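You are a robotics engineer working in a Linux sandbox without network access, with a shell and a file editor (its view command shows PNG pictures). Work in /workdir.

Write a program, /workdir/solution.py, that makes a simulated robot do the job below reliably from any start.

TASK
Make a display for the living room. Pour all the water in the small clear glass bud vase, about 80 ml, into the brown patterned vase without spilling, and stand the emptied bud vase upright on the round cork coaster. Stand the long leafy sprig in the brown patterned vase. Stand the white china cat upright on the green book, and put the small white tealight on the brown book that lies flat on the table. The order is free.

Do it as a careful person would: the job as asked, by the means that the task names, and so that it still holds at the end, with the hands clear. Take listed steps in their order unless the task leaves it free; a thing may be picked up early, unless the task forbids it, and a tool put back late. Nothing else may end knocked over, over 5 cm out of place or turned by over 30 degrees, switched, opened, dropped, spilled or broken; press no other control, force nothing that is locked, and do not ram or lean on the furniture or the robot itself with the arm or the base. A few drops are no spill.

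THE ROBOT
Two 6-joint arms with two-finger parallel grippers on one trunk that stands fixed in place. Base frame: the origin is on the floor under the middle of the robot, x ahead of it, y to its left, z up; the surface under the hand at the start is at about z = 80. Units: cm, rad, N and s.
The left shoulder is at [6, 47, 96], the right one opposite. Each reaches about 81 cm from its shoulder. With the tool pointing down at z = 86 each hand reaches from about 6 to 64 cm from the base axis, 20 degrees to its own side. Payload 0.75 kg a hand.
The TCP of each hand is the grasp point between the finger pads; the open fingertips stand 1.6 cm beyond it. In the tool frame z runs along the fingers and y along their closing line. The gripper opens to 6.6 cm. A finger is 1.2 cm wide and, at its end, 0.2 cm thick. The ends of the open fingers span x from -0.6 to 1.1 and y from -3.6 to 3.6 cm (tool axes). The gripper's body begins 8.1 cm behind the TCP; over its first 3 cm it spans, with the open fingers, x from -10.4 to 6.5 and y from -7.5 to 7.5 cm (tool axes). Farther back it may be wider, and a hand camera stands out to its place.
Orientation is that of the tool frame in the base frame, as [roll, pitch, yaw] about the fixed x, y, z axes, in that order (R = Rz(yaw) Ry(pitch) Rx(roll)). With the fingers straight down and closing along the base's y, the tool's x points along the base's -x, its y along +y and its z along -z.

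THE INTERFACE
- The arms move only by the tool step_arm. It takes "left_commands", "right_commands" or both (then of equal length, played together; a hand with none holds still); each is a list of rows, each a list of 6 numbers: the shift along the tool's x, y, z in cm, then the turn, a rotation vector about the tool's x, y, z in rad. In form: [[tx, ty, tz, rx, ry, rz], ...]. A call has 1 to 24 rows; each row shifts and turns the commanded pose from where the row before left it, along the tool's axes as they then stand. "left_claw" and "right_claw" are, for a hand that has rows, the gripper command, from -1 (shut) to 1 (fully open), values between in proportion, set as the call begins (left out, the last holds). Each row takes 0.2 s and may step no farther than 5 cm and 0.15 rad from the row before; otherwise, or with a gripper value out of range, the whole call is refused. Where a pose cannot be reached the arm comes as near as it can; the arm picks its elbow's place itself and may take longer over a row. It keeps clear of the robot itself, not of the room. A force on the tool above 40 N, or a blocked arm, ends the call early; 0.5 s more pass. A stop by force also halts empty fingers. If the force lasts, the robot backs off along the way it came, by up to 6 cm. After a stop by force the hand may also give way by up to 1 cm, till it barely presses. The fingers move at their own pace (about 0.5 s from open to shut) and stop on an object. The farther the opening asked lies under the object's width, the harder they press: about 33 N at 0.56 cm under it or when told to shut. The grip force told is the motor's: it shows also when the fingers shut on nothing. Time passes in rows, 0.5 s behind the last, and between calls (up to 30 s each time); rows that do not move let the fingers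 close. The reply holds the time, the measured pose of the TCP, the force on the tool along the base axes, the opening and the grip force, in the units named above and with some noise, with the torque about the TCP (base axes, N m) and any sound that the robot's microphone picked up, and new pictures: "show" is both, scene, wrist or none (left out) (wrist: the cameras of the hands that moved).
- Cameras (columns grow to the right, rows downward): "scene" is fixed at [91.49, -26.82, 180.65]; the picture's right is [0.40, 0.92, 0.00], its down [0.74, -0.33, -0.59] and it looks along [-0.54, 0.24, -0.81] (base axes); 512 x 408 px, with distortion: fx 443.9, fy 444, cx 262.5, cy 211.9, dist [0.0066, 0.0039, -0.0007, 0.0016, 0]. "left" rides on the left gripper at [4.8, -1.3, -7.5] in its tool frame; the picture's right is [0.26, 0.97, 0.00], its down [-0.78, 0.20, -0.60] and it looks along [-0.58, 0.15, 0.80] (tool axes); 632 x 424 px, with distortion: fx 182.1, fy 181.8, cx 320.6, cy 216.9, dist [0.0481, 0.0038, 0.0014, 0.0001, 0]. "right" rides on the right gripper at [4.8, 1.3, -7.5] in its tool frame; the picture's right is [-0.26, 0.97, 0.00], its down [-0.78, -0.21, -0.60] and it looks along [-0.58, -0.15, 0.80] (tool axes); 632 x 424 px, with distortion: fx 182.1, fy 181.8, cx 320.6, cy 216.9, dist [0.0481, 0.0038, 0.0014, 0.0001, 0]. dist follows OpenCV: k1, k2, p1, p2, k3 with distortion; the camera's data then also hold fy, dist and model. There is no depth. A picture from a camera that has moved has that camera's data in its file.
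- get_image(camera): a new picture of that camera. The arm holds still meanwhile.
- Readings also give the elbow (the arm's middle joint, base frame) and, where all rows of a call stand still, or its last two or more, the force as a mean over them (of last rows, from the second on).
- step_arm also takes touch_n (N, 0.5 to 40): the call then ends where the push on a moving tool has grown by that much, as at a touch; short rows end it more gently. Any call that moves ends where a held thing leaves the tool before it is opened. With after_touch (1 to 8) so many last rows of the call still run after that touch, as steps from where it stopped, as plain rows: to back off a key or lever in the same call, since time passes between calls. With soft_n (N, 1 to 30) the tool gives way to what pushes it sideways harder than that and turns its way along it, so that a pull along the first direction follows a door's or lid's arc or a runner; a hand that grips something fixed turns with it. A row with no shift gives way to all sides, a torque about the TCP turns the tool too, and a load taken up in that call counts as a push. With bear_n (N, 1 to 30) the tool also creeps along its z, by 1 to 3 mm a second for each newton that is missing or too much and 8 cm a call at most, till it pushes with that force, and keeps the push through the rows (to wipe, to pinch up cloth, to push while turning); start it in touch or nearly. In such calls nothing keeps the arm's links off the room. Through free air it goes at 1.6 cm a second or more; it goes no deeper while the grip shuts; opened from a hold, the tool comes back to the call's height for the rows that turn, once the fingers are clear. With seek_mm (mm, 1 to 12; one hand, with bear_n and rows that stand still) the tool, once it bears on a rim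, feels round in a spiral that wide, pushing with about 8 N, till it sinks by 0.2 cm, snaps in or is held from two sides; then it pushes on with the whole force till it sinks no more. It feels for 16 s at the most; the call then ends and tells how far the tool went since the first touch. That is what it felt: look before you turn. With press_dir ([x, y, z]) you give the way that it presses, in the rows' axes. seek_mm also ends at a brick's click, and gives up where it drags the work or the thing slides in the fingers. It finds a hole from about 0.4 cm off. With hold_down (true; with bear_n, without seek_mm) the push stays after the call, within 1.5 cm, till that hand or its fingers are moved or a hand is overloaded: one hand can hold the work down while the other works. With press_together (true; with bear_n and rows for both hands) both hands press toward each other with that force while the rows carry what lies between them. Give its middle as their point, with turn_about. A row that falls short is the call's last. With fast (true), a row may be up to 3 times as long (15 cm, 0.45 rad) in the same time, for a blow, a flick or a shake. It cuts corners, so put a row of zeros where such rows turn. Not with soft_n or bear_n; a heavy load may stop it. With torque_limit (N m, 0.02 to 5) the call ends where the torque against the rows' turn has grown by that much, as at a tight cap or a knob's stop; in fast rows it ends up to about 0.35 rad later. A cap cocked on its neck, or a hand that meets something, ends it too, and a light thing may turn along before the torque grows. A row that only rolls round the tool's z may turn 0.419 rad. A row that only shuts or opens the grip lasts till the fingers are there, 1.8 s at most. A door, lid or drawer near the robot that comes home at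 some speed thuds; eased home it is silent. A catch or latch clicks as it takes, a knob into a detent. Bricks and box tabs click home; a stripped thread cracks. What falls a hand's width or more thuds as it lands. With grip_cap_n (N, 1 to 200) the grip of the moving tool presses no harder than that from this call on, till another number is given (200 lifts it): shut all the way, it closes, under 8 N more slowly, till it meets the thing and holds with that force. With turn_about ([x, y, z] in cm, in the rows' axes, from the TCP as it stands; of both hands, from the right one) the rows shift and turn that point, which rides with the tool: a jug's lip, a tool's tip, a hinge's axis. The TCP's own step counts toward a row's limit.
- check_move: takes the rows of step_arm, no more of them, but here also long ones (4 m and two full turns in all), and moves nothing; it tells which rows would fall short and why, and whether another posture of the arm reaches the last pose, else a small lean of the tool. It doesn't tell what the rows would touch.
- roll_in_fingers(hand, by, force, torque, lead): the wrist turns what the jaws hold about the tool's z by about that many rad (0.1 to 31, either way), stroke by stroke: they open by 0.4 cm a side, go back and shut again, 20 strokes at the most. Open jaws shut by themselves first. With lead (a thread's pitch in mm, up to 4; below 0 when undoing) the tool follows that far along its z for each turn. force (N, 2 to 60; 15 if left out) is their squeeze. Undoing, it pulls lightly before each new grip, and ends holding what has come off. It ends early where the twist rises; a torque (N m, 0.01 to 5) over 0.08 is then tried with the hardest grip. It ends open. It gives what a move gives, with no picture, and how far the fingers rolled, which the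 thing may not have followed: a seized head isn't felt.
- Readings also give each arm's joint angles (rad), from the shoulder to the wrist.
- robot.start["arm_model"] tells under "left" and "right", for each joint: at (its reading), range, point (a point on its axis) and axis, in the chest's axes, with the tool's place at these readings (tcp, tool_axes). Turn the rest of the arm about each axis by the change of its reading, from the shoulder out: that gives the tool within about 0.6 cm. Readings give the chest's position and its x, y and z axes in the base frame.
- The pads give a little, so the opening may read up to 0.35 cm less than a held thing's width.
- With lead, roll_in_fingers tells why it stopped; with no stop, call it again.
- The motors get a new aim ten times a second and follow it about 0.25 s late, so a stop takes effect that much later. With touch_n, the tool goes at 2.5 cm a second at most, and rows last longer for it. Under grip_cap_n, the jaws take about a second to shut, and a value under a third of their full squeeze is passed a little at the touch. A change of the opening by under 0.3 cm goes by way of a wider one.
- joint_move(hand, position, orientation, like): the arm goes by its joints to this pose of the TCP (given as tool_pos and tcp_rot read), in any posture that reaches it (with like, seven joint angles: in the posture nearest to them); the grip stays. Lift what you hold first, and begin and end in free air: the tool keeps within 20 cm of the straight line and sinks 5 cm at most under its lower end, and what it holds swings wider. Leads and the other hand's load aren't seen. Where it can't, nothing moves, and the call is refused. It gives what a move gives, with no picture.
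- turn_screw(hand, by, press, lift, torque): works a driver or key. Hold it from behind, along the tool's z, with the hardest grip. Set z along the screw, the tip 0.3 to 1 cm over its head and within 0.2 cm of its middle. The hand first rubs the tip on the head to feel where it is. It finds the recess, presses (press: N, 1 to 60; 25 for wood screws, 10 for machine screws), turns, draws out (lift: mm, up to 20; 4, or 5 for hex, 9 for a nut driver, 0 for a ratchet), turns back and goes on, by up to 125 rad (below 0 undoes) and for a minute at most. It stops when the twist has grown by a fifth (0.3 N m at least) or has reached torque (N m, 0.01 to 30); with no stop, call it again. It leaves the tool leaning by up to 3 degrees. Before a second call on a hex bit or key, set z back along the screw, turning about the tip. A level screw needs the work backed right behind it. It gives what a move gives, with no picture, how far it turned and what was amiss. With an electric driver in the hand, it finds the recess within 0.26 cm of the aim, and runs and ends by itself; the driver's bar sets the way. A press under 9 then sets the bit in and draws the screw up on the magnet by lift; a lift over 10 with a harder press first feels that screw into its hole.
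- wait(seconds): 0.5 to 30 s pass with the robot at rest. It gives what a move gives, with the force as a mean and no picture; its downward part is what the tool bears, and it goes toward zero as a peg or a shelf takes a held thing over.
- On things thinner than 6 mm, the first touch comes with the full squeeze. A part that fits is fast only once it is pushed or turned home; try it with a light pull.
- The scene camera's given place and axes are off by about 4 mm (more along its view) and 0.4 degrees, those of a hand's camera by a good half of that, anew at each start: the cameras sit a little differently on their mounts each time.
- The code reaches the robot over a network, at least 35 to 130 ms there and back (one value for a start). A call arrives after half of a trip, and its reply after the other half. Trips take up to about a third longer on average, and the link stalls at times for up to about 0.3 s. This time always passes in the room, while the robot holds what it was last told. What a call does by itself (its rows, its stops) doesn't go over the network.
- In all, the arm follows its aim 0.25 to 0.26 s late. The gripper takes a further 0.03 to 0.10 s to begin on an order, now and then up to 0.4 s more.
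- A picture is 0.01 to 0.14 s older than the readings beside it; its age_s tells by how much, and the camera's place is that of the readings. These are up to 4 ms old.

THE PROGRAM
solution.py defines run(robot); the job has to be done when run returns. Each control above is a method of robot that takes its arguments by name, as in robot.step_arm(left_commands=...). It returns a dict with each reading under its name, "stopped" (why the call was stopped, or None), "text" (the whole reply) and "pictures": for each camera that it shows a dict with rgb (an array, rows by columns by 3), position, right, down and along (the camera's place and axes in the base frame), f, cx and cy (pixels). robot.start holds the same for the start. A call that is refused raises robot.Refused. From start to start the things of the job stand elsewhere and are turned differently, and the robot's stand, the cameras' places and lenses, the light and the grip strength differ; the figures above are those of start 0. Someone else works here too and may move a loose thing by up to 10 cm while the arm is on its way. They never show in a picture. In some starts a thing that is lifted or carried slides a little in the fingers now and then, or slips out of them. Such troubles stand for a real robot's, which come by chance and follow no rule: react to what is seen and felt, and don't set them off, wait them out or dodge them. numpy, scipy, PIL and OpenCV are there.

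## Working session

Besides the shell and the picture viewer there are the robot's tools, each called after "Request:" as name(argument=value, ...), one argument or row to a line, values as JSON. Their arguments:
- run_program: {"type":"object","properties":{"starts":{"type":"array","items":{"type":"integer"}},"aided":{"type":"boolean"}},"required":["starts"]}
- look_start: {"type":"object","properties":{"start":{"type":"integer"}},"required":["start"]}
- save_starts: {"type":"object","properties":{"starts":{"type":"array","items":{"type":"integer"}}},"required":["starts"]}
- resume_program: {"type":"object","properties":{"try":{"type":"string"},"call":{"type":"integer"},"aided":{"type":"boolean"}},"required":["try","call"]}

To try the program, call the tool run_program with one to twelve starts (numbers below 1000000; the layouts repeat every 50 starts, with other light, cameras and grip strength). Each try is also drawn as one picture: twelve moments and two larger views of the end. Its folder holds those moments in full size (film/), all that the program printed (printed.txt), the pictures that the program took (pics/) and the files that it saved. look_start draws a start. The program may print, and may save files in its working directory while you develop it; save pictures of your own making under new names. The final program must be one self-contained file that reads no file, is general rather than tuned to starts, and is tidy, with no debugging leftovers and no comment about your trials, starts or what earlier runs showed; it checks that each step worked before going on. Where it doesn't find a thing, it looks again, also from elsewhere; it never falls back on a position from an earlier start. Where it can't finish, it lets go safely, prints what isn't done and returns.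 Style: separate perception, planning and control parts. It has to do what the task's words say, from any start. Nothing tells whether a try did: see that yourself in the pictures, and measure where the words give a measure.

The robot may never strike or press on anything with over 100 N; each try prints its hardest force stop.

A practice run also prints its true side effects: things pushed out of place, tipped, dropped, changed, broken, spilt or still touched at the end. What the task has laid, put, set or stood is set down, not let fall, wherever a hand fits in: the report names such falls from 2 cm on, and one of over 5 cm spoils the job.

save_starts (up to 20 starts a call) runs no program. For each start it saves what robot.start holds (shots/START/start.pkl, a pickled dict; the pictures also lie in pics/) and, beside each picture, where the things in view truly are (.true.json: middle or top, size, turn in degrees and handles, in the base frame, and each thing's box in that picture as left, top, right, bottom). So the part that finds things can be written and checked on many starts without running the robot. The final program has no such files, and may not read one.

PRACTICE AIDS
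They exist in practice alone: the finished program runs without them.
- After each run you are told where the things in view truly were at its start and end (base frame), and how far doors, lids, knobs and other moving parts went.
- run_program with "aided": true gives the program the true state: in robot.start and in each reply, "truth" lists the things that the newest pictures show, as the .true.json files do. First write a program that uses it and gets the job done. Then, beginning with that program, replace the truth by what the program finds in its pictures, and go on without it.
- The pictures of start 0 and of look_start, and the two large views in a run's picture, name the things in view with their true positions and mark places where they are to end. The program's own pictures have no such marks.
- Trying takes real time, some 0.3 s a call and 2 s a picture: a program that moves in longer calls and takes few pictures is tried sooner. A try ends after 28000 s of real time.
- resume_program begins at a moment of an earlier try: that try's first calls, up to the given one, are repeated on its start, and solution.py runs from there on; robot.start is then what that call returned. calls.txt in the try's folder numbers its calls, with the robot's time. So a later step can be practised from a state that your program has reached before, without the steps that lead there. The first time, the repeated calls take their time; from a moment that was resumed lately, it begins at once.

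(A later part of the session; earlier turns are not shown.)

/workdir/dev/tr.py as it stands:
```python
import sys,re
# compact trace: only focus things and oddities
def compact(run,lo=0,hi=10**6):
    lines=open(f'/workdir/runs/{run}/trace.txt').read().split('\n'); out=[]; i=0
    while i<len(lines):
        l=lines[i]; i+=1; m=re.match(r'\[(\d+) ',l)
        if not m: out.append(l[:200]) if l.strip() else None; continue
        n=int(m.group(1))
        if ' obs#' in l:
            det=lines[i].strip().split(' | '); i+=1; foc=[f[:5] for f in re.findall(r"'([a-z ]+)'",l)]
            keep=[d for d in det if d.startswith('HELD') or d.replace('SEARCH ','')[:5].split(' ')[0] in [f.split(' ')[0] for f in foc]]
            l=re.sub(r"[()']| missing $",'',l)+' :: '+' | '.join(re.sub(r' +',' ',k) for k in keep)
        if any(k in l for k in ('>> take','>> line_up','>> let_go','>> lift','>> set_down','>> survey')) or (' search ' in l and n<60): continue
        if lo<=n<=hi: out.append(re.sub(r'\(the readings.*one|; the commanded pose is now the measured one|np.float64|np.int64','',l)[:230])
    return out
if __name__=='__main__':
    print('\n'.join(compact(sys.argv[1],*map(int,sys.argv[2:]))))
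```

Request:
run_program(
  starts=[5,36,6,16,17,23,34,2,20,19],
  aided=true,
)

```text
start 5: the program ran to its end; ended at 492 s after 275 calls; force stops 0; side effects: none; picture: runs/013_start5/film.png
truly, at the start (base frame, cm): bud vase middle [55.4, -23.1, 87.5], turned 35.0 degrees; brown patterned vase middle [49.2, -4.1, 89.5], turned 57.0 degrees; coaster middle [39.4, -23.0, 80.3], turned 167.0 degrees; bay sprig middle [65.1, -6.0, 80.5], turned 0.0 degrees; white china cat middle [36.2, 9.0, 85.1], turned 29.0 degrees; book middle [38.5, 30.2, 81.2], turned -180.0 degrees; tealight middle [38.2, -5.9, 80.8], turned 43.0 degrees; book middle [38.5, -41.8, 81.2], turned -180.0 degrees
truly, at the end (base frame, cm): bud vase middle [39.4, -23.3, 88.1], turned 45.0 degrees; brown patterned vase middle [49.2, -4.1, 89.5], turned 57.0 degrees; coaster middle [39.4, -23.0, 80.3], turned 167.0 degrees; bay sprig middle [48.5, -6.0, 98.5], turned 156.0 degrees; white china cat middle [38.5, 30.2, 87.5], turned -30.0 degrees; book middle [38.5, 30.2, 81.2], turned -178.0 degrees; tealight middle [38.8, -41.3, 83.2], turned -143.0 degrees; book middle [38.5, -41.3, 81.2], turned 180.0 degrees
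truly, parts that move: water mister trigger turns from 0 (shut) to 20 (open) degrees: -0 at the start, -0 to -0 on the way, -0 at the end; third table drawer slides from 0 (shut) to 340 (open) mm: 0 at the start, 0 to 0 on the way, 0 at the end; radio tuning knob turns from 0 (shut) to 270 (open) degrees: 0 at the start, 0 to 0 on the way, 0 at the end; radio volume knob turns from 0 (shut) to 270 (open) degrees: 0 at the start, 0 to 0 on the way, 0 at the end; second table drawer slides from 0 (shut) to 340 (open) mm: 0 at the start, 0 to 0 on the way, 0 at the end
Trouble: the sprig could not be brought within reach.

start 36: the program ran to its end; ended at 471 s after 251 calls; force stops 0; side effects: none; picture: runs/013_start36/film.png
truly, at the start (base frame, cm): bud vase middle [54.4, -29.7, 87.5], turned -125.0 degrees; brown patterned vase middle [53.3, -12.2, 89.5], turned 10.0 degrees; coaster middle [37.9, -29.9, 80.3], turned 139.0 degrees; bay sprig middle [65.1, -11.0, 80.5], turned 0.0 degrees; white china cat middle [51.1, 8.3, 85.1], turned -11.0 degrees; book middle [38.5, 25.3, 81.2], turned -180.0 degrees; tealight middle [37.9, 3.8, 80.8], turned 69.0 degrees; book middle [38.5, -46.7, 81.2], turned -180.0 degrees
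truly, at the end (base frame, cm): bud vase middle [37.7, -30.2, 88.1], turned -104.0 degrees; brown patterned vase middle [53.3, -12.2, 89.5], turned 9.0 degrees; coaster middle [37.9, -29.9, 80.3], turned 139.0 degrees; bay sprig middle [54.6, -13.5, 98.2], turned 149.0 degrees; white china cat middle [38.4, 25.1, 87.5], turned 110.0 degrees; book middle [38.5, 25.2, 81.2], turned 179.0 degrees; tealight middle [38.6, -46.8, 83.2], turned 7.0 degrees; book middle [38.5, -46.8, 81.2], turned -180.0 degrees
truly, parts that move: water mister trigger turns from 0 (shut) to 20 (open) degrees: -0 at the start, -0 to -0 on the way, -0 at the end; third table drawer slides from 0 (shut) to 340 (open) mm: 0 at the start, 0 to 0 on the way, 0 at the end; radio tuning knob turns from 0 (shut) to 270 (open) degrees: 0 at the start, 0 to 0 on the way, 0 at the end; radio volume knob turns from 0 (shut) to 270 (open) degrees: 0 at the start, 0 to 0 on the way, 0 at the end; second table drawer slides from 0 (shut) to 340 (open) mm: 0 at the start, 0 to 0 on the way, 0 at the end; right table drawer slides from 0 (shut) to 340 (open) mm: 0 at the start, 0 to 0 on the way, 0 at the end

start 6: the program ran to its end; ended at 657 s after 390 calls; force stops 0; side effects: none; picture: runs/013_start6/film.png
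truly, at the start (base frame, cm): bud vase middle [55.4, -22.9, 87.5], turned -8.0 degrees; brown patterned vase middle [49.7, -3.4, 89.5], turned 116.0 degrees; coaster middle [41.3, -23.7, 80.3], turned 143.0 degrees; bay sprig middle [65.1, -6.0, 80.5], turned 0.0 degrees; white china cat middle [41.8, 15.2, 85.1], turned -138.0 degrees; book middle [38.5, 30.2, 81.2], turned -180.0 degrees; tealight middle [36.8, 5.0, 80.8], turned -106.0 degrees; book middle [38.5, -41.8, 81.2], turned -180.0 degrees
truly, at the end (base frame, cm): bud vase middle [41.3, -24.0, 88.1], turned 14.0 degrees; brown patterned vase middle [49.7, -3.4, 89.5], turned 116.0 degrees; coaster middle [41.3, -23.7, 80.3], turned 143.0 degrees; bay sprig middle [48.9, -5.1, 98.1], turned 172.0 degrees; white china cat middle [38.6, 29.9, 87.5], turned 151.0 degrees; book middle [38.5, 30.2, 81.2], turned -178.0 degrees; tealight middle [38.7, -42.1, 83.2], turned -157.0 degrees; book middle [38.7, -42.3, 81.2], turned 180.0 degrees
truly, parts that move: water mister trigger turns from 0 (shut) to 20 (open) degrees: -0 at the start, -0 to -0 on the way, -0 at the end; third table drawer slides from 0 (shut) to 340 (open) mm: 0 at the start, 0 to 0 on the way, 0 at the end; radio tuning knob turns from 0 (shut) to 270 (open) degrees: 0 at the start, 0 to 0 on the way, 0 at the end; radio volume knob turns from 0 (shut) to 270 (open) degrees: 0 at the start, 0 to 0 on the way, 0 at the end; second table drawer slides from 0 (shut) to 340 (open) mm: 0 at the start, 0 to 0 on the way, 0 at the end; right table drawer slides from 0 (shut) to 340 (open) mm: 0 at the start, 0 to 0 on the way, 0 at the end
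Trouble: the right hand cannot go on with the bud vase as it holds it.
Trouble: the right hand cannot go on with the bud vase as it holds it.
Trouble: the right arm was stopped: stopped in row 10 (right hand): the held thing left the tool; the commanded pose is now the measured one.
Trouble: the right arm was stopped: stopped (right hand): the held thing left the tool; the commanded pose is now the measured one.

start 16: the program ran to its end; ended at 396 s after 212 calls; force stops 0; side effects: none; picture: runs/013_start16/film.png
truly, at the start (base frame, cm): bud vase middle [56.7, -32.3, 87.5], turned 92.0 degrees; brown patterned vase middle [54.1, -4.6, 89.5], turned 96.0 degrees; coaster middle [44.6, -24.9, 80.3], turned 105.0 degrees; bay sprig middle [65.1, -11.0, 80.5], turned 0.0 degrees; white china cat middle [37.6, 8.2, 85.1], turned -170.0 degrees; book middle [38.5, 25.3, 81.2], turned -180.0 degrees; tealight middle [38.6, -5.4, 80.8], turned 102.0 degrees; book middle [38.5, -46.7, 81.2], turned -180.0 degrees
truly, at the end (base frame, cm): bud vase middle [44.6, -25.2, 88.1], turned 101.0 degrees; brown patterned vase middle [54.1, -4.6, 89.5], turned 96.0 degrees; coaster middle [44.7, -24.9, 80.3], turned 105.0 degrees; bay sprig middle [53.2, -6.3, 98.5], turned 131.0 degrees; white china cat middle [38.3, 24.9, 87.5], turned 151.0 degrees; book middle [38.5, 25.2, 81.2], turned -178.0 degrees; tealight middle [38.9, -46.9, 83.2], turned 52.0 degrees; book middle [38.6, -47.1, 81.2], turned 180.0 degrees
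truly, parts that move: water mister trigger turns from 0 (shut) to 20 (open) degrees: -0 at the start, -0 to -0 on the way, -0 at the end; third table drawer slides from 0 (shut) to 340 (open) mm: 0 at the start, 0 to 0 on the way, 0 at the end; radio tuning knob turns from 0 (shut) to 270 (open) degrees: 0 at the start, 0 to 0 on the way, 0 at the end; radio volume knob turns from 0 (shut) to 270 (open) degrees: 0 at the start, 0 to 0 on the way, 0 at the end; second table drawer slides from 0 (shut) to 340 (open) mm: 0 at the start, 0 to 0 on the way, 0 at the end

start 17: the program ran to its end; ended at 404 s after 213 calls; force stops 0; side effects: none; picture: runs/013_start17/film.png
truly, at the start (base frame, cm): bud vase middle [50.4, -24.1, 87.5], turned 19.0 degrees; brown patterned vase middle [43.8, -9.7, 89.5], turned 18.0 degrees; coaster middle [37.3, -31.4, 80.3], turned -10.0 degrees; bay sprig middle [65.1, -11.0, 80.5], turned 0.0 degrees; white china cat middle [54.4, 7.2, 85.1], turned 20.0 degrees; book middle [38.5, 25.3, 81.2], turned -180.0 degrees; tealight middle [43.4, 3.3, 80.8], turned 105.0 degrees; book middle [38.5, -46.7, 81.2], turned -180.0 degrees
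truly, at the end (base frame, cm): bud vase middle [37.1, -31.8, 88.1], turned -2.0 degrees; brown patterned vase middle [43.8, -9.7, 89.5], turned 18.0 degrees; coaster middle [37.3, -31.4, 80.3], turned -10.0 degrees; bay sprig middle [44.3, -7.8, 98.3], turned 137.0 degrees; white china cat middle [38.6, 25.0, 87.5], turned -130.0 degrees; book middle [38.5, 25.2, 81.2], turned -176.0 degrees; tealight middle [38.4, -46.8, 83.2], turned -65.0 degrees; book middle [38.5, -46.8, 81.2], turned -180.0 degrees
truly, parts that move: water mister trigger turns from 0 (shut) to 20 (open) degrees: -0 at the start, -0 to -0 on the way, -0 at the end; third table drawer slides from 0 (shut) to 340 (open) mm: 0 at the start, 0 to 0 on the way, 0 at the end; radio tuning knob turns from 0 (shut) to 270 (open) degrees: 0 at the start, 0 to 0 on the way, 0 at the end; radio volume knob turns from 0 (shut) to 270 (open) degrees: 0 at the start, 0 to 0 on the way, 0 at the end; second table drawer slides from 0 (shut) to 340 (open) mm: 0 at the start, 0 to 0 on the way, 0 at the end

start 23: the program ran to its end; ended at 453 s after 247 calls; force stops 1, the hardest at 40 N; side effects: none; picture: runs/013_start23/film.png
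truly, at the start (base frame, cm): bud vase middle [54.8, -23.9, 87.5], turned -128.0 degrees; brown patterned vase middle [54.0, 3.3, 89.5], turned -164.0 degrees; coaster middle [37.3, -16.3, 80.3], turned -59.0 degrees; bay sprig middle [65.1, -6.0, 80.5], turned 0.0 degrees; white china cat middle [39.0, 8.4, 85.1], turned 2.0 degrees; book middle [38.5, 30.2, 81.2], turned -180.0 degrees; tealight middle [37.8, -0.3, 80.8], turned 33.0 degrees; book middle [38.5, -41.8, 81.2], turned -180.0 degrees
truly, at the end (base frame, cm): bud vase middle [37.4, -16.4, 88.1], turned -109.0 degrees; brown patterned vase middle [54.0, 3.3, 89.5], turned -164.0 degrees; coaster middle [37.3, -16.3, 80.3], turned -59.0 degrees; bay sprig middle [52.2, 2.4, 98.5], turned 93.0 degrees; white china cat middle [38.6, 30.5, 87.5], turned -20.0 degrees; book middle [38.5, 30.2, 81.2], turned 179.0 degrees; tealight middle [38.7, -42.0, 83.2], turned -18.0 degrees; book middle [38.7, -42.2, 81.2], turned 180.0 degrees
truly, parts that move: water mister trigger turns from 0 (shut) to 20 (open) degrees: -0 at the start, -0 to -0 on the way, -0 at the end; third table drawer slides from 0 (shut) to 340 (open) mm: 0 at the start, 0 to 0 on the way, 0 at the end; radio tuning knob turns from 0 (shut) to 270 (open) degrees: 0 at the start, 0 to 0 on the way, 0 at the end; radio volume knob turns from 0 (shut) to 270 (open) degrees: 0 at the start, 0 to 0 on the way, 0 at the end; second table drawer slides from 0 (shut) to 340 (open) mm: 0 at the start, 0 to 0 on the way, 0 at the end

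start 34: the program ran to its end; ended at 503 s after 302 calls; force stops 0; side effects: none; picture: runs/013_start34/film.png
truly, at the start (base frame, cm): bud vase middle [56.1, -24.0, 87.5], turned -96.0 degrees; brown patterned vase middle [50.1, -3.2, 89.5], turned -10.0 degrees; coaster middle [41.2, -17.0, 80.3], turned -66.0 degrees; bay sprig middle [65.1, -6.0, 80.5], turned 0.0 degrees; white china cat middle [45.2, 16.6, 85.1], turned 103.0 degrees; book middle [38.5, 30.2, 81.2], turned -180.0 degrees; tealight middle [35.0, -3.4, 80.8], turned 105.0 degrees; book middle [38.5, -41.8, 81.2], turned -180.0 degrees
truly, at the end (base frame, cm): bud vase middle [40.9, -17.0, 88.1], turned -86.0 degrees; brown patterned vase middle [50.1, -3.2, 89.5], turned -10.0 degrees; coaster middle [41.2, -17.0, 80.3], turned -66.0 degrees; bay sprig middle [49.6, -5.1, 98.5], turned 152.0 degrees; white china cat middle [38.4, 29.9, 87.5], turned 160.0 degrees; book middle [38.5, 30.2, 81.2], turned -178.0 degrees; tealight middle [38.7, -42.1, 83.2], turned 64.0 degrees; book middle [38.8, -42.3, 81.2], turned 180.0 degrees
truly, parts that move: water mister trigger turns from 0 (shut) to 20 (open) degrees: -0 at the start, -0 to -0 on the way, -0 at the end; third table drawer slides from 0 (shut) to 340 (open) mm: 0 at the start, 0 to 0 on the way, 0 at the end; radio tuning knob turns from 0 (shut) to 270 (open) degrees: 0 at the start, 0 to 0 on the way, 0 at the end; radio volume knob turns from 0 (shut) to 270 (open) degrees: 0 at the start, 0 to 0 on the way, 0 at the end; second table drawer slides from 0 (shut) to 340 (open) mm: 0 at the start, 0 to 0 on the way, 0 at the end
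Trouble: the right hand cannot go on with the bud vase as it holds it.

start 2: the program ran to its end; ended at 438 s after 252 calls; force stops 0; side effects: none; picture: runs/013_start2/film.png
truly, at the start (base frame, cm): bud vase middle [46.9, -32.4, 87.5], turned -106.0 degrees; brown patterned vase middle [49.3, -14.3, 89.5], turned -101.0 degrees; coaster middle [34.3, -15.3, 80.3], turned 100.0 degrees; bay sprig middle [60.1, -11.0, 80.5], turned 0.0 degrees; white china cat middle [40.6, 8.3, 85.1], turned -130.0 degrees; book middle [33.5, 25.3, 81.2], turned -180.0 degrees; tealight middle [37.2, -2.7, 80.8], turned -174.0 degrees; book middle [33.5, -46.7, 81.2], turned -180.0 degrees
truly, at the end (base frame, cm): bud vase middle [34.1, -15.7, 88.1], turned -79.0 degrees; brown patterned vase middle [49.3, -14.3, 89.5], turned -102.0 degrees; coaster middle [34.3, -15.3, 80.3], turned 100.0 degrees; bay sprig middle [48.8, -12.4, 98.1], turned 111.0 degrees; white china cat middle [33.7, 25.6, 87.5], turned -40.0 degrees; book middle [33.5, 25.2, 81.2], turned 178.0 degrees; tealight middle [33.8, -47.1, 83.2], turned 138.0 degrees; book middle [33.6, -47.1, 81.2], turned 180.0 degrees
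truly, parts that move: water mister trigger turns from 0 (shut) to 20 (open) degrees: -0 at the start, -0 to -0 on the way, -0 at the end; third table drawer slides from 0 (shut) to 340 (open) mm: 0 at the start, 0 to 0 on the way, 0 at the end; radio tuning knob turns from 0 (shut) to 270 (open) degrees: 0 at the start, 0 to 0 on the way, 0 at the end; radio volume knob turns from 0 (shut) to 270 (open) degrees: 0 at the start, 0 to 0 on the way, 0 at the end; second table drawer slides from 0 (shut) to 340 (open) mm: 0 at the start, 0 to 0 on the way, 0 at the end

start 20: the program ran to its end; ended at 455 s after 260 calls; force stops 1, the hardest at 40 N; side effects: none; picture: runs/013_start20/film.png
truly, at the start (base frame, cm): bud vase middle [44.9, -20.1, 87.5], turned -86.0 degrees; brown patterned vase middle [48.7, -9.6, 89.5], turned 2.0 degrees; coaster middle [34.5, -25.6, 80.3], turned -2.0 degrees; bay sprig middle [60.1, -6.0, 80.5], turned 0.0 degrees; white china cat middle [49.6, 14.6, 85.1], turned -160.0 degrees; book middle [33.5, 30.3, 81.2], turned -180.0 degrees; tealight middle [37.0, 4.9, 80.8], turned 128.0 degrees; book middle [33.5, -41.7, 81.2], turned -180.0 degrees
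truly, at the end (base frame, cm): bud vase middle [34.6, -25.5, 88.1], turned -69.0 degrees; brown patterned vase middle [48.7, -9.6, 89.5], turned 2.0 degrees; coaster middle [34.5, -25.6, 80.3], turned -2.0 degrees; bay sprig middle [47.1, -10.1, 98.2], turned -4.0 degrees; white china cat middle [33.6, 30.0, 87.5], turned 150.0 degrees; book middle [33.5, 30.2, 81.2], turned -179.0 degrees; tealight middle [33.3, -42.0, 83.2], turned -46.0 degrees; book middle [33.6, -41.8, 81.2], turned -180.0 degrees
truly, parts that move: water mister trigger turns from 0 (shut) to 20 (open) degrees: -0 at the start, -0 to -0 on the way, -0 at the end; third table drawer slides from 0 (shut) to 340 (open) mm: 0 at the start, 0 to 0 on the way, 0 at the end; radio tuning knob turns from 0 (shut) to 270 (open) degrees: 0 at the start, 0 to 0 on the way, 0 at the end; radio volume knob turns from 0 (shut) to 270 (open) degrees: 0 at the start, 0 to 0 on the way, 0 at the end; second table drawer slides from 0 (shut) to 340 (open) mm: 0 at the start, 0 to 0 on the way, 0 at the end

start 19: the program ran to its end; ended at 437 s after 242 calls; force stops 0; side effects: none; picture: runs/013_start19/film.png
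truly, at the start (base frame, cm): bud vase middle [48.0, -24.3, 87.5], turned -72.0 degrees; brown patterned vase middle [48.0, -8.8, 89.5], turned 166.0 degrees; coaster middle [32.4, -7.8, 80.3], turned 18.0 degrees; bay sprig middle [60.1, -6.0, 80.5], turned 0.0 degrees; white china cat middle [43.7, 10.6, 85.1], turned 121.0 degrees; book middle [33.5, 30.3, 81.2], turned -180.0 degrees; tealight middle [34.2, 12.0, 80.8], turned -59.0 degrees; book middle [33.5, -41.7, 81.2], turned -180.0 degrees
truly, at the end (base frame, cm): bud vase middle [32.6, -8.0, 88.1], turned -46.0 degrees; brown patterned vase middle [48.0, -8.8, 89.5], turned 166.0 degrees; coaster middle [32.4, -7.8, 80.3], turned 18.0 degrees; bay sprig middle [49.7, -9.1, 98.2], turned 157.0 degrees; white china cat middle [33.6, 29.9, 87.5], turned 150.0 degrees; book middle [33.5, 30.2, 81.2], turned -178.0 degrees; tealight middle [33.7, -41.8, 83.2], turned 16.0 degrees; book middle [33.5, -41.7, 81.2], turned -180.0 degrees
truly, parts that move: water mister trigger turns from 0 (shut) to 20 (open) degrees: -0 at the start, -0 to -0 on the way, -0 at the end; third table drawer slides from 0 (shut) to 340 (open) mm: 0 at the start, 0 to 0 on the way, 0 at the end; radio tuning knob turns from 0 (shut) to 270 (open) degrees: 0 at the start, 0 to 0 on the way, 0 at the end; radio volume knob turns from 0 (shut) to 270 (open) degrees: 0 at the start, 0 to 0 on the way, 0 at the end; second table drawer slides from 0 (shut) to 340 (open) mm: 0 at the start, 0 to 0 on the way, 0 at the end; right table drawer slides from 0 (shut) to 340 (open) mm: 0 at the start, 0 to 0 on the way, 0 at the end
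```

```bash
cd /workdir && cp -r src src_old4 && python3 dev/tr.py 013_start6 100
```

```text
[105 231s] obs#7 tealight, brown book shift 0.15 :: HELD teali 0.56/0.7/0.1 d=[ 0.04 0.04 -0.1 ] r=[-2.16 -1.55 0. ] | brown 0.39/0.8/0.1 | SEARCH brown b 0.39/0.8 at [ 38.48 -42.02 80. ]
[111 235s] obs#8 tealight, brown book shift 0.13 :: HELD teali 0.57/0.7/0.0 d=[ 0.01 -0.01 0.04] r=[-0.3 -0.3 -0. ] | brown 0.39/0.8/0.1 | SEARCH brown b 0.39/0.8 at [ 38.4 -42.07 80. ]
[118 244s] obs#9 tealight, shift 0.27 :: teali 0.64/1.0/0.3
[121 251s] >> pour
[121 251s] >> pick bud vase pour_and_place bud_grasps
[127 261s] obs#10 bud vase, shift 0.18 :: bud v 0.46/2.7/0.2
[132 265s] obs#11 bud vase, shift 0.09 :: bud v 0.45/2.5/0.1
[134 269s] reach_for True opening 1.54 q [ 0.46  0.45  2.09 -0.   -0.72  0.03]
[140 277s] obs#12 bud vase, vase shift 0.65 :: HELD bud v 0.43/1.2/0.7 d=[0.43 0.09 0.37] r=[ 1.85 -3.16 -0. ] | vase 0.63/1.5/0.3
[140 277s] >> tip right ((1.134368838879001), (-1))
[146 282s] obs#13 bud vase, vase shift 0.68 :: HELD bud v 0.46/1.5/0.7 d=[-0.32 -0.06 -0.6 ] r=[0.65 1.55 0. ] | vase 0.60/1.4/0.1
[150 287s] obs#14 bud vase, vase shift 0.41 :: HELD bud v 0.48/1.2/0.4 d=[ 0.17 0.37 -0.02] r=[ 1.85 -0.95 0. ] | vase 0.63/1.5/0.0
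[150 287s] water line 0.47
[156 302s] obs#15 bud vase, vase shift 0.49 :: HELD bud v 0.36/1.1/0.5 d=[-0.35 -0.14 -0.32] r=[-1.2 1.91 0. ] | vase 0.56/0.9/0.3
[156 302s] >> tip right ((0.2563269918319), (1))
[160 306s] obs#16 bud vase, vase shift 0.88 :: HELD bud v 0.46/1.1/0.9 d=[ 0.04 -0.43 -0.77] r=[-2.86 -0.65 0. ] | vase 0.51/0.9/0.1
[164 310s] obs#17 bud vase, vase shift 1.32 :: HELD bud v 0.42/1.1/1.3 d=[ 1.31 -0.14 0.11] r=[-2.51 -6.27 -0. ] | vase 0.55/1.0/0.0
[164 310s] water line 0.47
[166 317s] TROUBLE the right hand cannot go on with the bud vase as it holds it @ line_up < pour < empty_bud_vase
[166 317s] >> recover
[172 328s] obs#18 bud vase, shift 0.71 :: HELD bud v 0.48/0.8/0.7 d=[-0.63 0.06 -0.32] r=[ 0.95 1.85 -0. ]
[178 333s] obs#19 bud vase, shift 0.70 :: HELD bud v 0.43/0.8/0.7 d=[-0.67 -0.22 0.02] r=[ 0. 3.11 -0. ]
[185 342s] obs#20 bud vase, shift 0.17 :: bud v 0.36/1.9/0.2 | SEARCH bud vas 0.36/2.0 at [ 55.51 -22.94 80. ]
[186 345s] >> review
[191 350s] obs#21  shift 0.00 :: 
[191 350s] >> pour
[191 350s] >> pick bud vase pour_and_place bud_grasps
[197 361s] obs#22 bud vase, shift 0.22 :: bud v 0.46/2.7/0.2
[202 364s] obs#23 bud vase, shift 0.19 :: bud v 0.44/2.4/0.2
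[204 368s] reach_for True opening 1.45 q [ 0.47  0.46  2.07  0.01 -0.72  0.02]
[210 377s] obs#24 bud vase, vase shift 0.62 :: HELD bud v 0.43/1.2/0.6 d=[0.46 0.18 0.37] r=[ 2.51 -1.85 0. ] | vase 0.63/1.6/0.1
[210 377s] >> tip right ((1.1328422886107181), (-1))
[215 381s] obs#25 bud vase, vase shift 0.65 :: HELD bud v 0.47/1.5/0.6 d=[-0.54 -0.01 -0.36] r=[-0.3 2.51 0. ] | vase 0.60/1.4/0.0
[225 404s] obs#26 bud vase, vase shift 1.24 :: HELD bud v 0.43/1.0/1.2 d=[ 0.84 0.55 -0.66] r=[ 5.31 -5.01 -0. ] | vase 0.60/1.6/0.2
[225 404s] water line 0.42
[227 409s] TROUBLE the right hand cannot go on with the bud vase as it holds it @ line_up < pour < empty_bud_vase
[227 409s] >> recover
[232 414s] obs#27 bud vase, shift 0.86 :: HELD bud v 0.44/0.9/0.9 d=[-0.74 -0.01 0.45] r=[-0.3 2.81 0. ]
[238 418s] obs#28 bud vase, shift 0.82 :: HELD bud v 0.41/0.7/0.8 d=[ 0.42 0.6 -0.38] r=[ 2.21 -1.25 0. ]
[245 427s] obs#29 bud vase, shift 0.41 :: bud v 0.36/2.0/0.4 | SEARCH bud vas 0.37/2.0 at [ 55.73 -22.62 80. ]
[246 430s] >> review
[251 437s] obs#30  shift 0.00 :: 
[251 437s] >> pour
[251 437s] >> pick bud vase pour_and_place bud_grasps
[257 447s] obs#31 bud vase, shift 0.00 :: bud v 0.44/2.7/0.0
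[261 450s] obs#32 bud vase, shift 0.26 :: bud v 0.42/2.5/0.3
[263 454s] reach_for True opening 1.5 q [ 0.46  0.47  2.06 -0.01 -0.72  0.04]
[269 462s] obs#33 bud vase, vase shift 0.54 :: HELD bud v 0.42/1.3/0.5 d=[ 0.11 -0.12 0.35] r=[ 0.3 0.9 -0. ] | vase 0.59/1.6/0.0
[269 462s] >> tip right ((1.128351510702044), (-1))
[275 468s] obs#34 bud vase, vase shift 0.54 :: HELD bud v 0.47/1.6/0.5 d=[-0.03 0.43 -0.06] r=[ 1.25 -1.91 0. ] | vase 0.61/1.5/0.1
[284 491s] obs#35 bud vase, vase shift 0.54 :: HELD bud v 0.40/1.2/0.5 d=[-0.26 0.22 -0.06] r=[2.81 1.55 0. ] | vase 0.63/1.5/0.1
[284 491s] water line 0.35
[284 491s] >> move bud vase
[288 496s] obs#36 bud vase, coaster shift 1.32 :: HELD bud v 0.41/1.3/1.3 d=[-0.1 -0.18 -1.3 ] r=[-0.95 0.3 0. ] | coast 0.35/0.3/0.0
[294 500s] obs#37 bud vase, coaster shift 0.53 :: HELD bud v 0.38/1.2/0.5 d=[ 0.44 -0.17 0.25] r=[ 0. -1.6 -0. ] | coast 0.35/0.3/0.1 | SEARCH coaster 0.35/0.3 at [ 41.12 -24.04 80. ]
[301 509s] obs#38 bud vase, shift 0.04 :: bud v 0.39/2.2/0.0
[305 520s] >> plant
[305 520s] >> rake
[311 531s] obs#39 sprig, shift 0.23 :: sprig 0.50/1.6/0.2
[317 541s] obs#40 sprig, shift 6.24 :: sprig 0.09/1.5/0.8 | SEARCH sprig 0.47/1.4 at [58.84 11.5 80.35]
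[320 553s] >> pick sprig insertion stem_grasps
[327 566s] obs#41 sprig, shift 0.09 :: sprig 0.49/1.0/0.1
[333 569s] obs#42 sprig, shift 0.00 :: sprig 0.51/0.8/0.0
[335 573s] reach_for True opening 0.45 q [0.52 1.09 0.74 0.58 0.87 1.67]
[336 576s] STOPPED stopped in row 10 (right hand): the held thing left the tool
[336 576s] HEARD heard: thud stopped in row 10 (right hand): the held thing left the tool; the co
[336 576s] TROUBLE the right arm was stopped: stopped in row 10 (right hand): the held thing left the tool @ send < follow < slide < lift < pick < take < plant
[336 576s] >> recover
[337 577s] STOPPED stopped (right hand): the held thing left the tool
[337 577s] TROUBLE the right arm was stopped: stopped (right hand): the held thing left the tool @ command < anchor < grip < open_hand < recover
[337 577s] >> recover
[339 580s] >> review
[347 593s] obs#43  shift 0.00 :: 
[347 593s] >> plant
[347 593s] >> pick sprig insertion stem_grasps
[354 607s] obs#44 sprig, shift 1.12 :: sprig 0.47/0.8/1.1
[360 611s] obs#45 sprig, shift 0.15 :: sprig 0.49/0.8/0.1
[362 615s] reach_for True opening 0.5 q [0.48 1.14 0.61 0.58 1.06 1.69]
[369 629s] obs#46 sprig, vase shift 1.05 :: HELD sprig 0.37/1.4/1.0 d=[ 0.32 -0.35 -0.79] r=[-1.5 -0.99 -0. ] | vase 0.66/1.5/0.1
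[373 632s] obs#47 sprig, vase shift 0.52 :: HELD sprig 0.35/1.3/0.5 d=[-0.04 -0.35 -0.08] r=[-1.34 -0.16 0. ] | vase 0.66/1.5/0.0
[380 639s] obs#48 sprig, shift 0.44 :: HELD sprig 0.28/1.0/0.4 d=[-0.11 -0.42 0.07] r=[-1.18 0.35 0. ]
[387 657s] >> review
[390 657s] obs#49  shift 0.00 :: 
[390 657s] leaves 0.33
[390 657s] >> finish
[390 657s] cpu 66
```

```bash
cd /workdir/dev && export OMP_NUM_THREADS=1 OPENBLAS_NUM_THREADS=1 && python3 cr.py "bud vase" 013_start6:14,17,26,35 && cd .. && for s in 34 5; do python3 dev/tr.py 013_start$s 120; echo; done
```

```text
[120 243s] >> pour
[120 243s] >> pick bud vase pour_and_place bud_grasps
[126 254s] obs#11 bud vase, shift 0.18 missing {tealight} :: bud v 0.46/2.7/0.2 | teali 0.24/0.4/0.2 | SEARCH tealigh 0.39/0.4 at [ 30.02 -48.18 82.4 ]
[130 256s] obs#12 bud vase, shift 0.12 missing {tealight, brown book} :: brown 0.20/0.4/0.9 | SEARCH brown b 0.19/0.2 at [ 41.19 -30.5 80. ] | bud v 0.47/2.4/0.1 | teali 0.28/0.4/0.2 | SEARCH tealigh 0.37/0.4 at [ 29.93 -47.75 80.
[132 261s] reach_for True opening 1.52 q [ 0.44  0.46  2.06 -0.01 -0.69  0.07]
[138 270s] obs#13 bud vase, vase shift 0.43 missing {tealight, brown book} :: HELD bud v 0.44/0.8/0.4 d=[-0.32 -0.28 -0.07] r=[-0.65 0.6 -0. ] | vase 0.57/1.8/0.0 | brown 0.29/0.6/0.9 | teali 0.45/0.7/0.1
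[138 270s] >> tip right ((1.1246781698874515), (-1))
[143 274s] obs#14 bud vase, vase shift 0.62 missing {tealight, brown book} :: HELD bud v 0.45/1.2/0.6 d=[-0.29 0.06 -0.45] r=[ 1. -0.35 0. ] | vase 0.69/1.2/0.0 | brown 0.28/0.6/0.9 | teali 0.42/0.7/0.3
[147 278s] obs#15 bud vase, vase shift 0.70 missing {tealight, brown book} :: HELD bud v 0.44/0.8/0.7 d=[0.36 0.46 0.39] r=[ 3.11 -2.51 0. ] | vase 0.53/1.9/0.0 | brown 0.29/0.6/0.9 | teali 0.46/0.7/0.1
[147 278s] water line 0.45
[148 282s] TROUBLE the right hand cannot go on with the bud vase as it holds it @ line_up < pour < empty_bud_vase
[148 282s] >> recover
[153 287s] obs#16 bud vase, shift 0.98 missing {tealight, brown book} :: HELD bud v 0.52/0.6/1.0 d=[ 0.2 -0.43 -0.82] r=[-2.51 1. 0. ] | brown 0.28/0.6/1.0 | teali 0.46/0.6/0.2
[158 291s] obs#17 bud vase, shift 0.13 missing {tealight, brown book} :: HELD bud v 0.50/0.5/0.1 d=[0.03 0.12 0.04] r=[0.65 0.3 0. ] | brown 0.28/0.6/0.9 | teali 0.44/0.6/0.2
[165 298s] obs#18 bud vase, shift 0.22 missing {tealight, brown book} :: brown 0.30/0.6/0.9 | teali 0.39/0.6/0.2 | bud v 0.41/1.6/0.2
[166 302s] >> review
[171 306s] obs#19  shift 0.00 :: 
[171 306s] >> pour
[171 306s] >> pick bud vase pour_and_place bud_grasps
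[177 317s] obs#20 bud vase, shift 0.18 missing {tealight} :: teali 0.24/0.4/0.2 | SEARCH tealigh 0.39/0.4 at [ 30.02 -48.18 82.4 ] | bud v 0.44/2.6/0.2
[183 322s] obs#21 bud vase, shift 0.13 missing {tealight, brown book} :: brown 0.20/0.4/0.9 | SEARCH brown b 0.18/0.2 at [ 40.81 -31.15 80. ] | teali 0.28/0.4/0.2 | SEARCH tealigh 0.37/0.4 at [ 29.93 -47.75 80. ] | bud v 0.45/2.3/
[185 327s] reach_for True opening 1.47 q [ 0.44  0.46  2.07  0.   -0.71  0.06]
[191 335s] obs#22 bud vase, vase shift 0.33 missing {tealight, brown book} :: HELD bud v 0.42/0.9/0.3 d=[ 0.01 -0.22 0.19] r=[-1.25 0.95 -0. ] | vase 0.53/1.9/0.1 | brown 0.29/0.6/0.9 | teali 0.47/0.8/0.2
[191 335s] >> tip right ((1.126026864047551), (-1))
[196 340s] obs#23 bud vase, vase shift 0.71 missing {tealight, brown book} :: HELD bud v 0.40/1.2/0.7 d=[-0.11 0.19 -0.46] r=[ 1.25 -1.55 0. ] | vase 0.69/1.2/0.1 | brown 0.27/0.6/0.8 | teali 0.43/0.8/0.3
[200 344s] obs#24 bud vase, vase shift 0.64 missing {tealight, brown book} :: HELD bud v 0.45/0.8/0.6 d=[0.25 0.04 0.49] r=[ 1.25 -2.21 -0. ] | vase 0.55/1.8/0.0 | brown 0.29/0.6/0.9 | teali 0.46/0.8/0.2
[200 344s] water line 0.42
[205 355s] obs#25 bud vase, vase shift 0.70 missing {tealight, brown book} :: HELD bud v 0.49/0.9/0.7 d=[0.02 0.24 0.02] r=[-0.65 2.11 0. ] | vase 0.64/0.9/0.0 | brown 0.22/0.6/0.7 | SEARCH brown b 0.27/0.6 at [ 39. -42.77 80. ] |
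[205 355s] >> tip right ((0.42734114882872104), (1))
[211 360s] obs#26 bud vase, vase shift 0.38 missing {tealight, brown book} :: HELD bud v 0.50/1.0/0.4 d=[-0.04 0.19 -0.13] r=[ 1.55 1.2 -0. ] | vase 0.47/0.8/0.1 | brown 0.23/0.4/1.1 | teali 0.18/0.4/0.3 | SEARCH tealigh 0.37/0.4 
[220 383s] obs#27 bud vase, vase shift 1.50 missing {tealight, brown book} :: HELD bud v 0.46/0.5/1.5 d=[ 0.46 -0.77 -1.2 ] r=[-3.41 -4.06 0. ] | vase 0.68/1.3/0.1 | brown 0.18/0.5/0.6 | SEARCH brown b 0.27/0.5 at [ 39.16 -42.77 8
[220 383s] water line 0.36
[220 383s] >> move bud vase
[224 389s] obs#28 bud vase, coaster shift 0.61 missing {tealight, brown book} :: HELD bud v 0.49/1.0/0.6 d=[-0.19 -0.54 0.21] r=[-1.85 0.95 -0. ] | brown 0.22/0.4/1.0 | coast 0.25/0.1/0.0 | teali 0.19/0.4/0.3 | SEARCH tealigh 0.37
[229 393s] obs#29 bud vase, coaster shift 0.43 missing {tealight, brown book} :: HELD bud v 0.44/0.9/0.4 d=[-0.03 0.43 -0.05] r=[2.16 0.35 0. ] | brown 0.22/0.5/0.9 | coast 0.24/0.1/0.2 | teali 0.19/0.4/0.3 | SEARCH tealigh 0.37/0
[236 401s] obs#30 bud vase, shift 0.38 missing {tealight, brown book} :: brown 0.18/0.6/0.6 | SEARCH brown b 0.25/0.6 at [ 38.96 -42.77 80. ] | teali 0.19/0.4/0.3 | SEARCH tealigh 0.37/0.4 at [ 29.56 -47.87 80. ] | bud v 0.41/2.0/
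[239 409s] >> move tealight
[242 409s] search brown book True SEARCH brown b 0.37/0.9 at [ 39.04 -42.67  80.  ]
[245 409s] search tealight True SEARCH tealigh 0.54/1.3 at [ 38.82 -42.27  82.4 ]
[245 409s] >> plant
[245 409s] >> rake
[251 421s] obs#33 sprig, shift 0.14 missing {tealight} :: sprig 0.49/1.4/0.1 | teali 0.19/0.4/0.2 | SEARCH tealigh 0.38/0.4 at [ 29.99 -48.2 82.4 ]
[257 431s] obs#34 sprig, shift 6.23 missing {tealight} :: sprig 0.10/1.4/1.2 | SEARCH sprig 0.49/1.2 at [59.02 11.37 80.35] | teali 0.18/0.4/0.2 | SEARCH tealigh 0.38/0.4 at [ 29.99 -48.2 82.4 ]
[260 443s] >> pick sprig insertion stem_grasps
[267 456s] obs#35 sprig, shift 0.19 missing {tealight} :: sprig 0.52/0.8/0.2 | teali 0.40/0.9/0.1
[273 460s] obs#36 sprig, shift 0.08 missing {tealight} :: sprig 0.54/0.7/0.1 | teali 0.41/0.9/0.1
[275 464s] reach_for True opening 0.44 q [0.52 1.12 0.66 0.56 0.94 1.74]
[282 478s] obs#37 sprig, vase shift 0.69 missing {tealight} :: HELD sprig 0.39/1.0/0.7 d=[ 0.26 -0.29 -0.32] r=[-1.34 -0.83 -0. ] | vase 0.69/0.9/0.0 | teali 0.26/0.5/0.2 | SEARCH tealigh 0.38/0.4 at [ 30.05 -48.18 82.4 ]
[289 485s] obs#38 sprig, shift 0.62 missing {tealight} :: HELD sprig 0.36/0.8/0.6 d=[-0.03 -0.15 -0.6 ] r=[-0.32 -0.16 -0. ] | teali 0.27/0.5/0.2 | SEARCH tealigh 0.39/0.4 at [ 30.06 -48.18 82.4 ]
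[296 502s] >> move tealight
[299 502s] search tealight True SEARCH tealigh 0.54/1.3 at [ 38.76 -42.27  82.4 ]
[299 502s] >> review
[302 502s] obs#40  shift 0.00 :: 
[302 502s] leaves 0.34
[302 502s] >> finish
[302 502s] cpu 61

[125 251s] obs#10 tealight, shift 0.41 :: teali 0.63/1.2/0.4
[127 256s] >> pour
[127 256s] >> pick bud vase pour_and_place bud_grasps
[133 266s] obs#11 bud vase, shift 0.17 :: bud v 0.45/2.9/0.2
[138 270s] obs#12 bud vase, shift 0.19 :: bud v 0.43/2.7/0.2
[140 274s] reach_for True opening 1.49 q [ 0.43  0.46  2.06  0.02 -0.65  0.  ]
[146 281s] obs#13 bud vase, vase shift 0.89 :: HELD bud v 0.48/1.5/0.9 d=[0.32 0.17 0.53] r=[-0.6 1.25 0. ] | vase 0.59/1.9/0.2
[146 281s] >> tip right ((1.1224843106208036), (-1))
[152 287s] obs#14 bud vase, vase shift 0.63 :: HELD bud v 0.40/1.8/0.6 d=[ 0.37 0.24 -0.25] r=[ 2.16 -3.16 0. ] | vase 0.63/1.8/0.1
[163 311s] obs#15 bud vase, vase shift 0.42 :: HELD bud v 0.46/1.5/0.4 d=[-0.09 0.36 0.18] r=[ 0.6 1.55 -0. ] | vase 0.64/1.8/0.1
[163 311s] water line 0.26
[163 311s] >> move bud vase
[167 317s] obs#16 bud vase, coaster shift 0.54 :: HELD bud v 0.43/1.4/0.5 d=[-0.44 -0.3 -0.07] r=[-1.25 1.55 0. ] | coast 0.40/0.4/0.3 | SEARCH coaster 0.40/0.4 at [ 40.39 -22.78 80. ]
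[173 322s] obs#17 bud vase, coaster shift 0.12 :: HELD bud v 0.45/1.4/0.1 d=[ 0.1 -0.05 -0.04] r=[-0.3 -0.05 0. ] | coast 0.42/0.3/0.1 | SEARCH coaster 0.42/0.3 at [ 40.35 -22.71 80. ]
[180 330s] obs#18 bud vase, shift 0.48 :: bud v 0.41/2.3/0.5
[184 341s] >> plant
[184 341s] >> rake
[190 350s] obs#19 sprig, shift 0.08 :: sprig 0.50/1.5/0.1
[196 359s] obs#20 sprig, shift 1.28 :: sprig 0.49/1.2/1.3
[199 369s] >> rake
[205 379s] obs#21 sprig, shift 0.22 :: sprig 0.50/1.6/0.2
[211 390s] obs#22 sprig, shift 1.46 :: sprig 0.49/1.4/1.5
[214 400s] >> rake
[220 409s] obs#23 sprig, shift 0.13 :: sprig 0.51/1.6/0.1
[226 420s] obs#24 sprig, shift 6.67 :: sprig 0.02/1.5/0.1 | SEARCH sprig 0.52/1.4 at [61.66 10.69 80.35]
[229 431s] TROUBLE the sprig could not be brought within reach @ take < plant
[229 431s] >> recover
[229 431s] >> review
[232 431s] obs#25  shift 0.00 :: 
[232 431s] >> plant
[232 431s] >> pick sprig insertion stem_grasps
[239 444s] obs#26 sprig, shift 0.18 :: sprig 0.54/1.2/0.2
[245 448s] obs#27 sprig, shift 0.08 :: sprig 0.55/1.0/0.1
[247 452s] reach_for True opening 0.42 q [0.48 1.09 0.73 0.59 0.9  1.72]
[254 466s] obs#28 sprig, vase shift 0.82 :: HELD sprig 0.41/1.6/0.8 d=[ 0.29 -0.77 -0.01] r=[-1.34 -0.67 -0. ] | vase 0.64/1.6/0.1
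[258 468s] obs#29 sprig, vase shift 0.21 :: HELD sprig 0.41/1.6/0.2 d=[ 0. 0.1 -0.18] r=[ 0.32 0. -0. ] | vase 0.65/1.6/0.0
[265 475s] obs#30 sprig, shift 0.32 :: HELD sprig 0.37/1.3/0.3 d=[ 0.03 -0.2 0.1 ] r=[-0.64 0.32 -0. ]
[272 492s] >> review
[275 492s] obs#31  shift 0.00 :: 
[275 492s] leaves 0.44
[275 492s] >> finish
[275 492s] cpu 54
```

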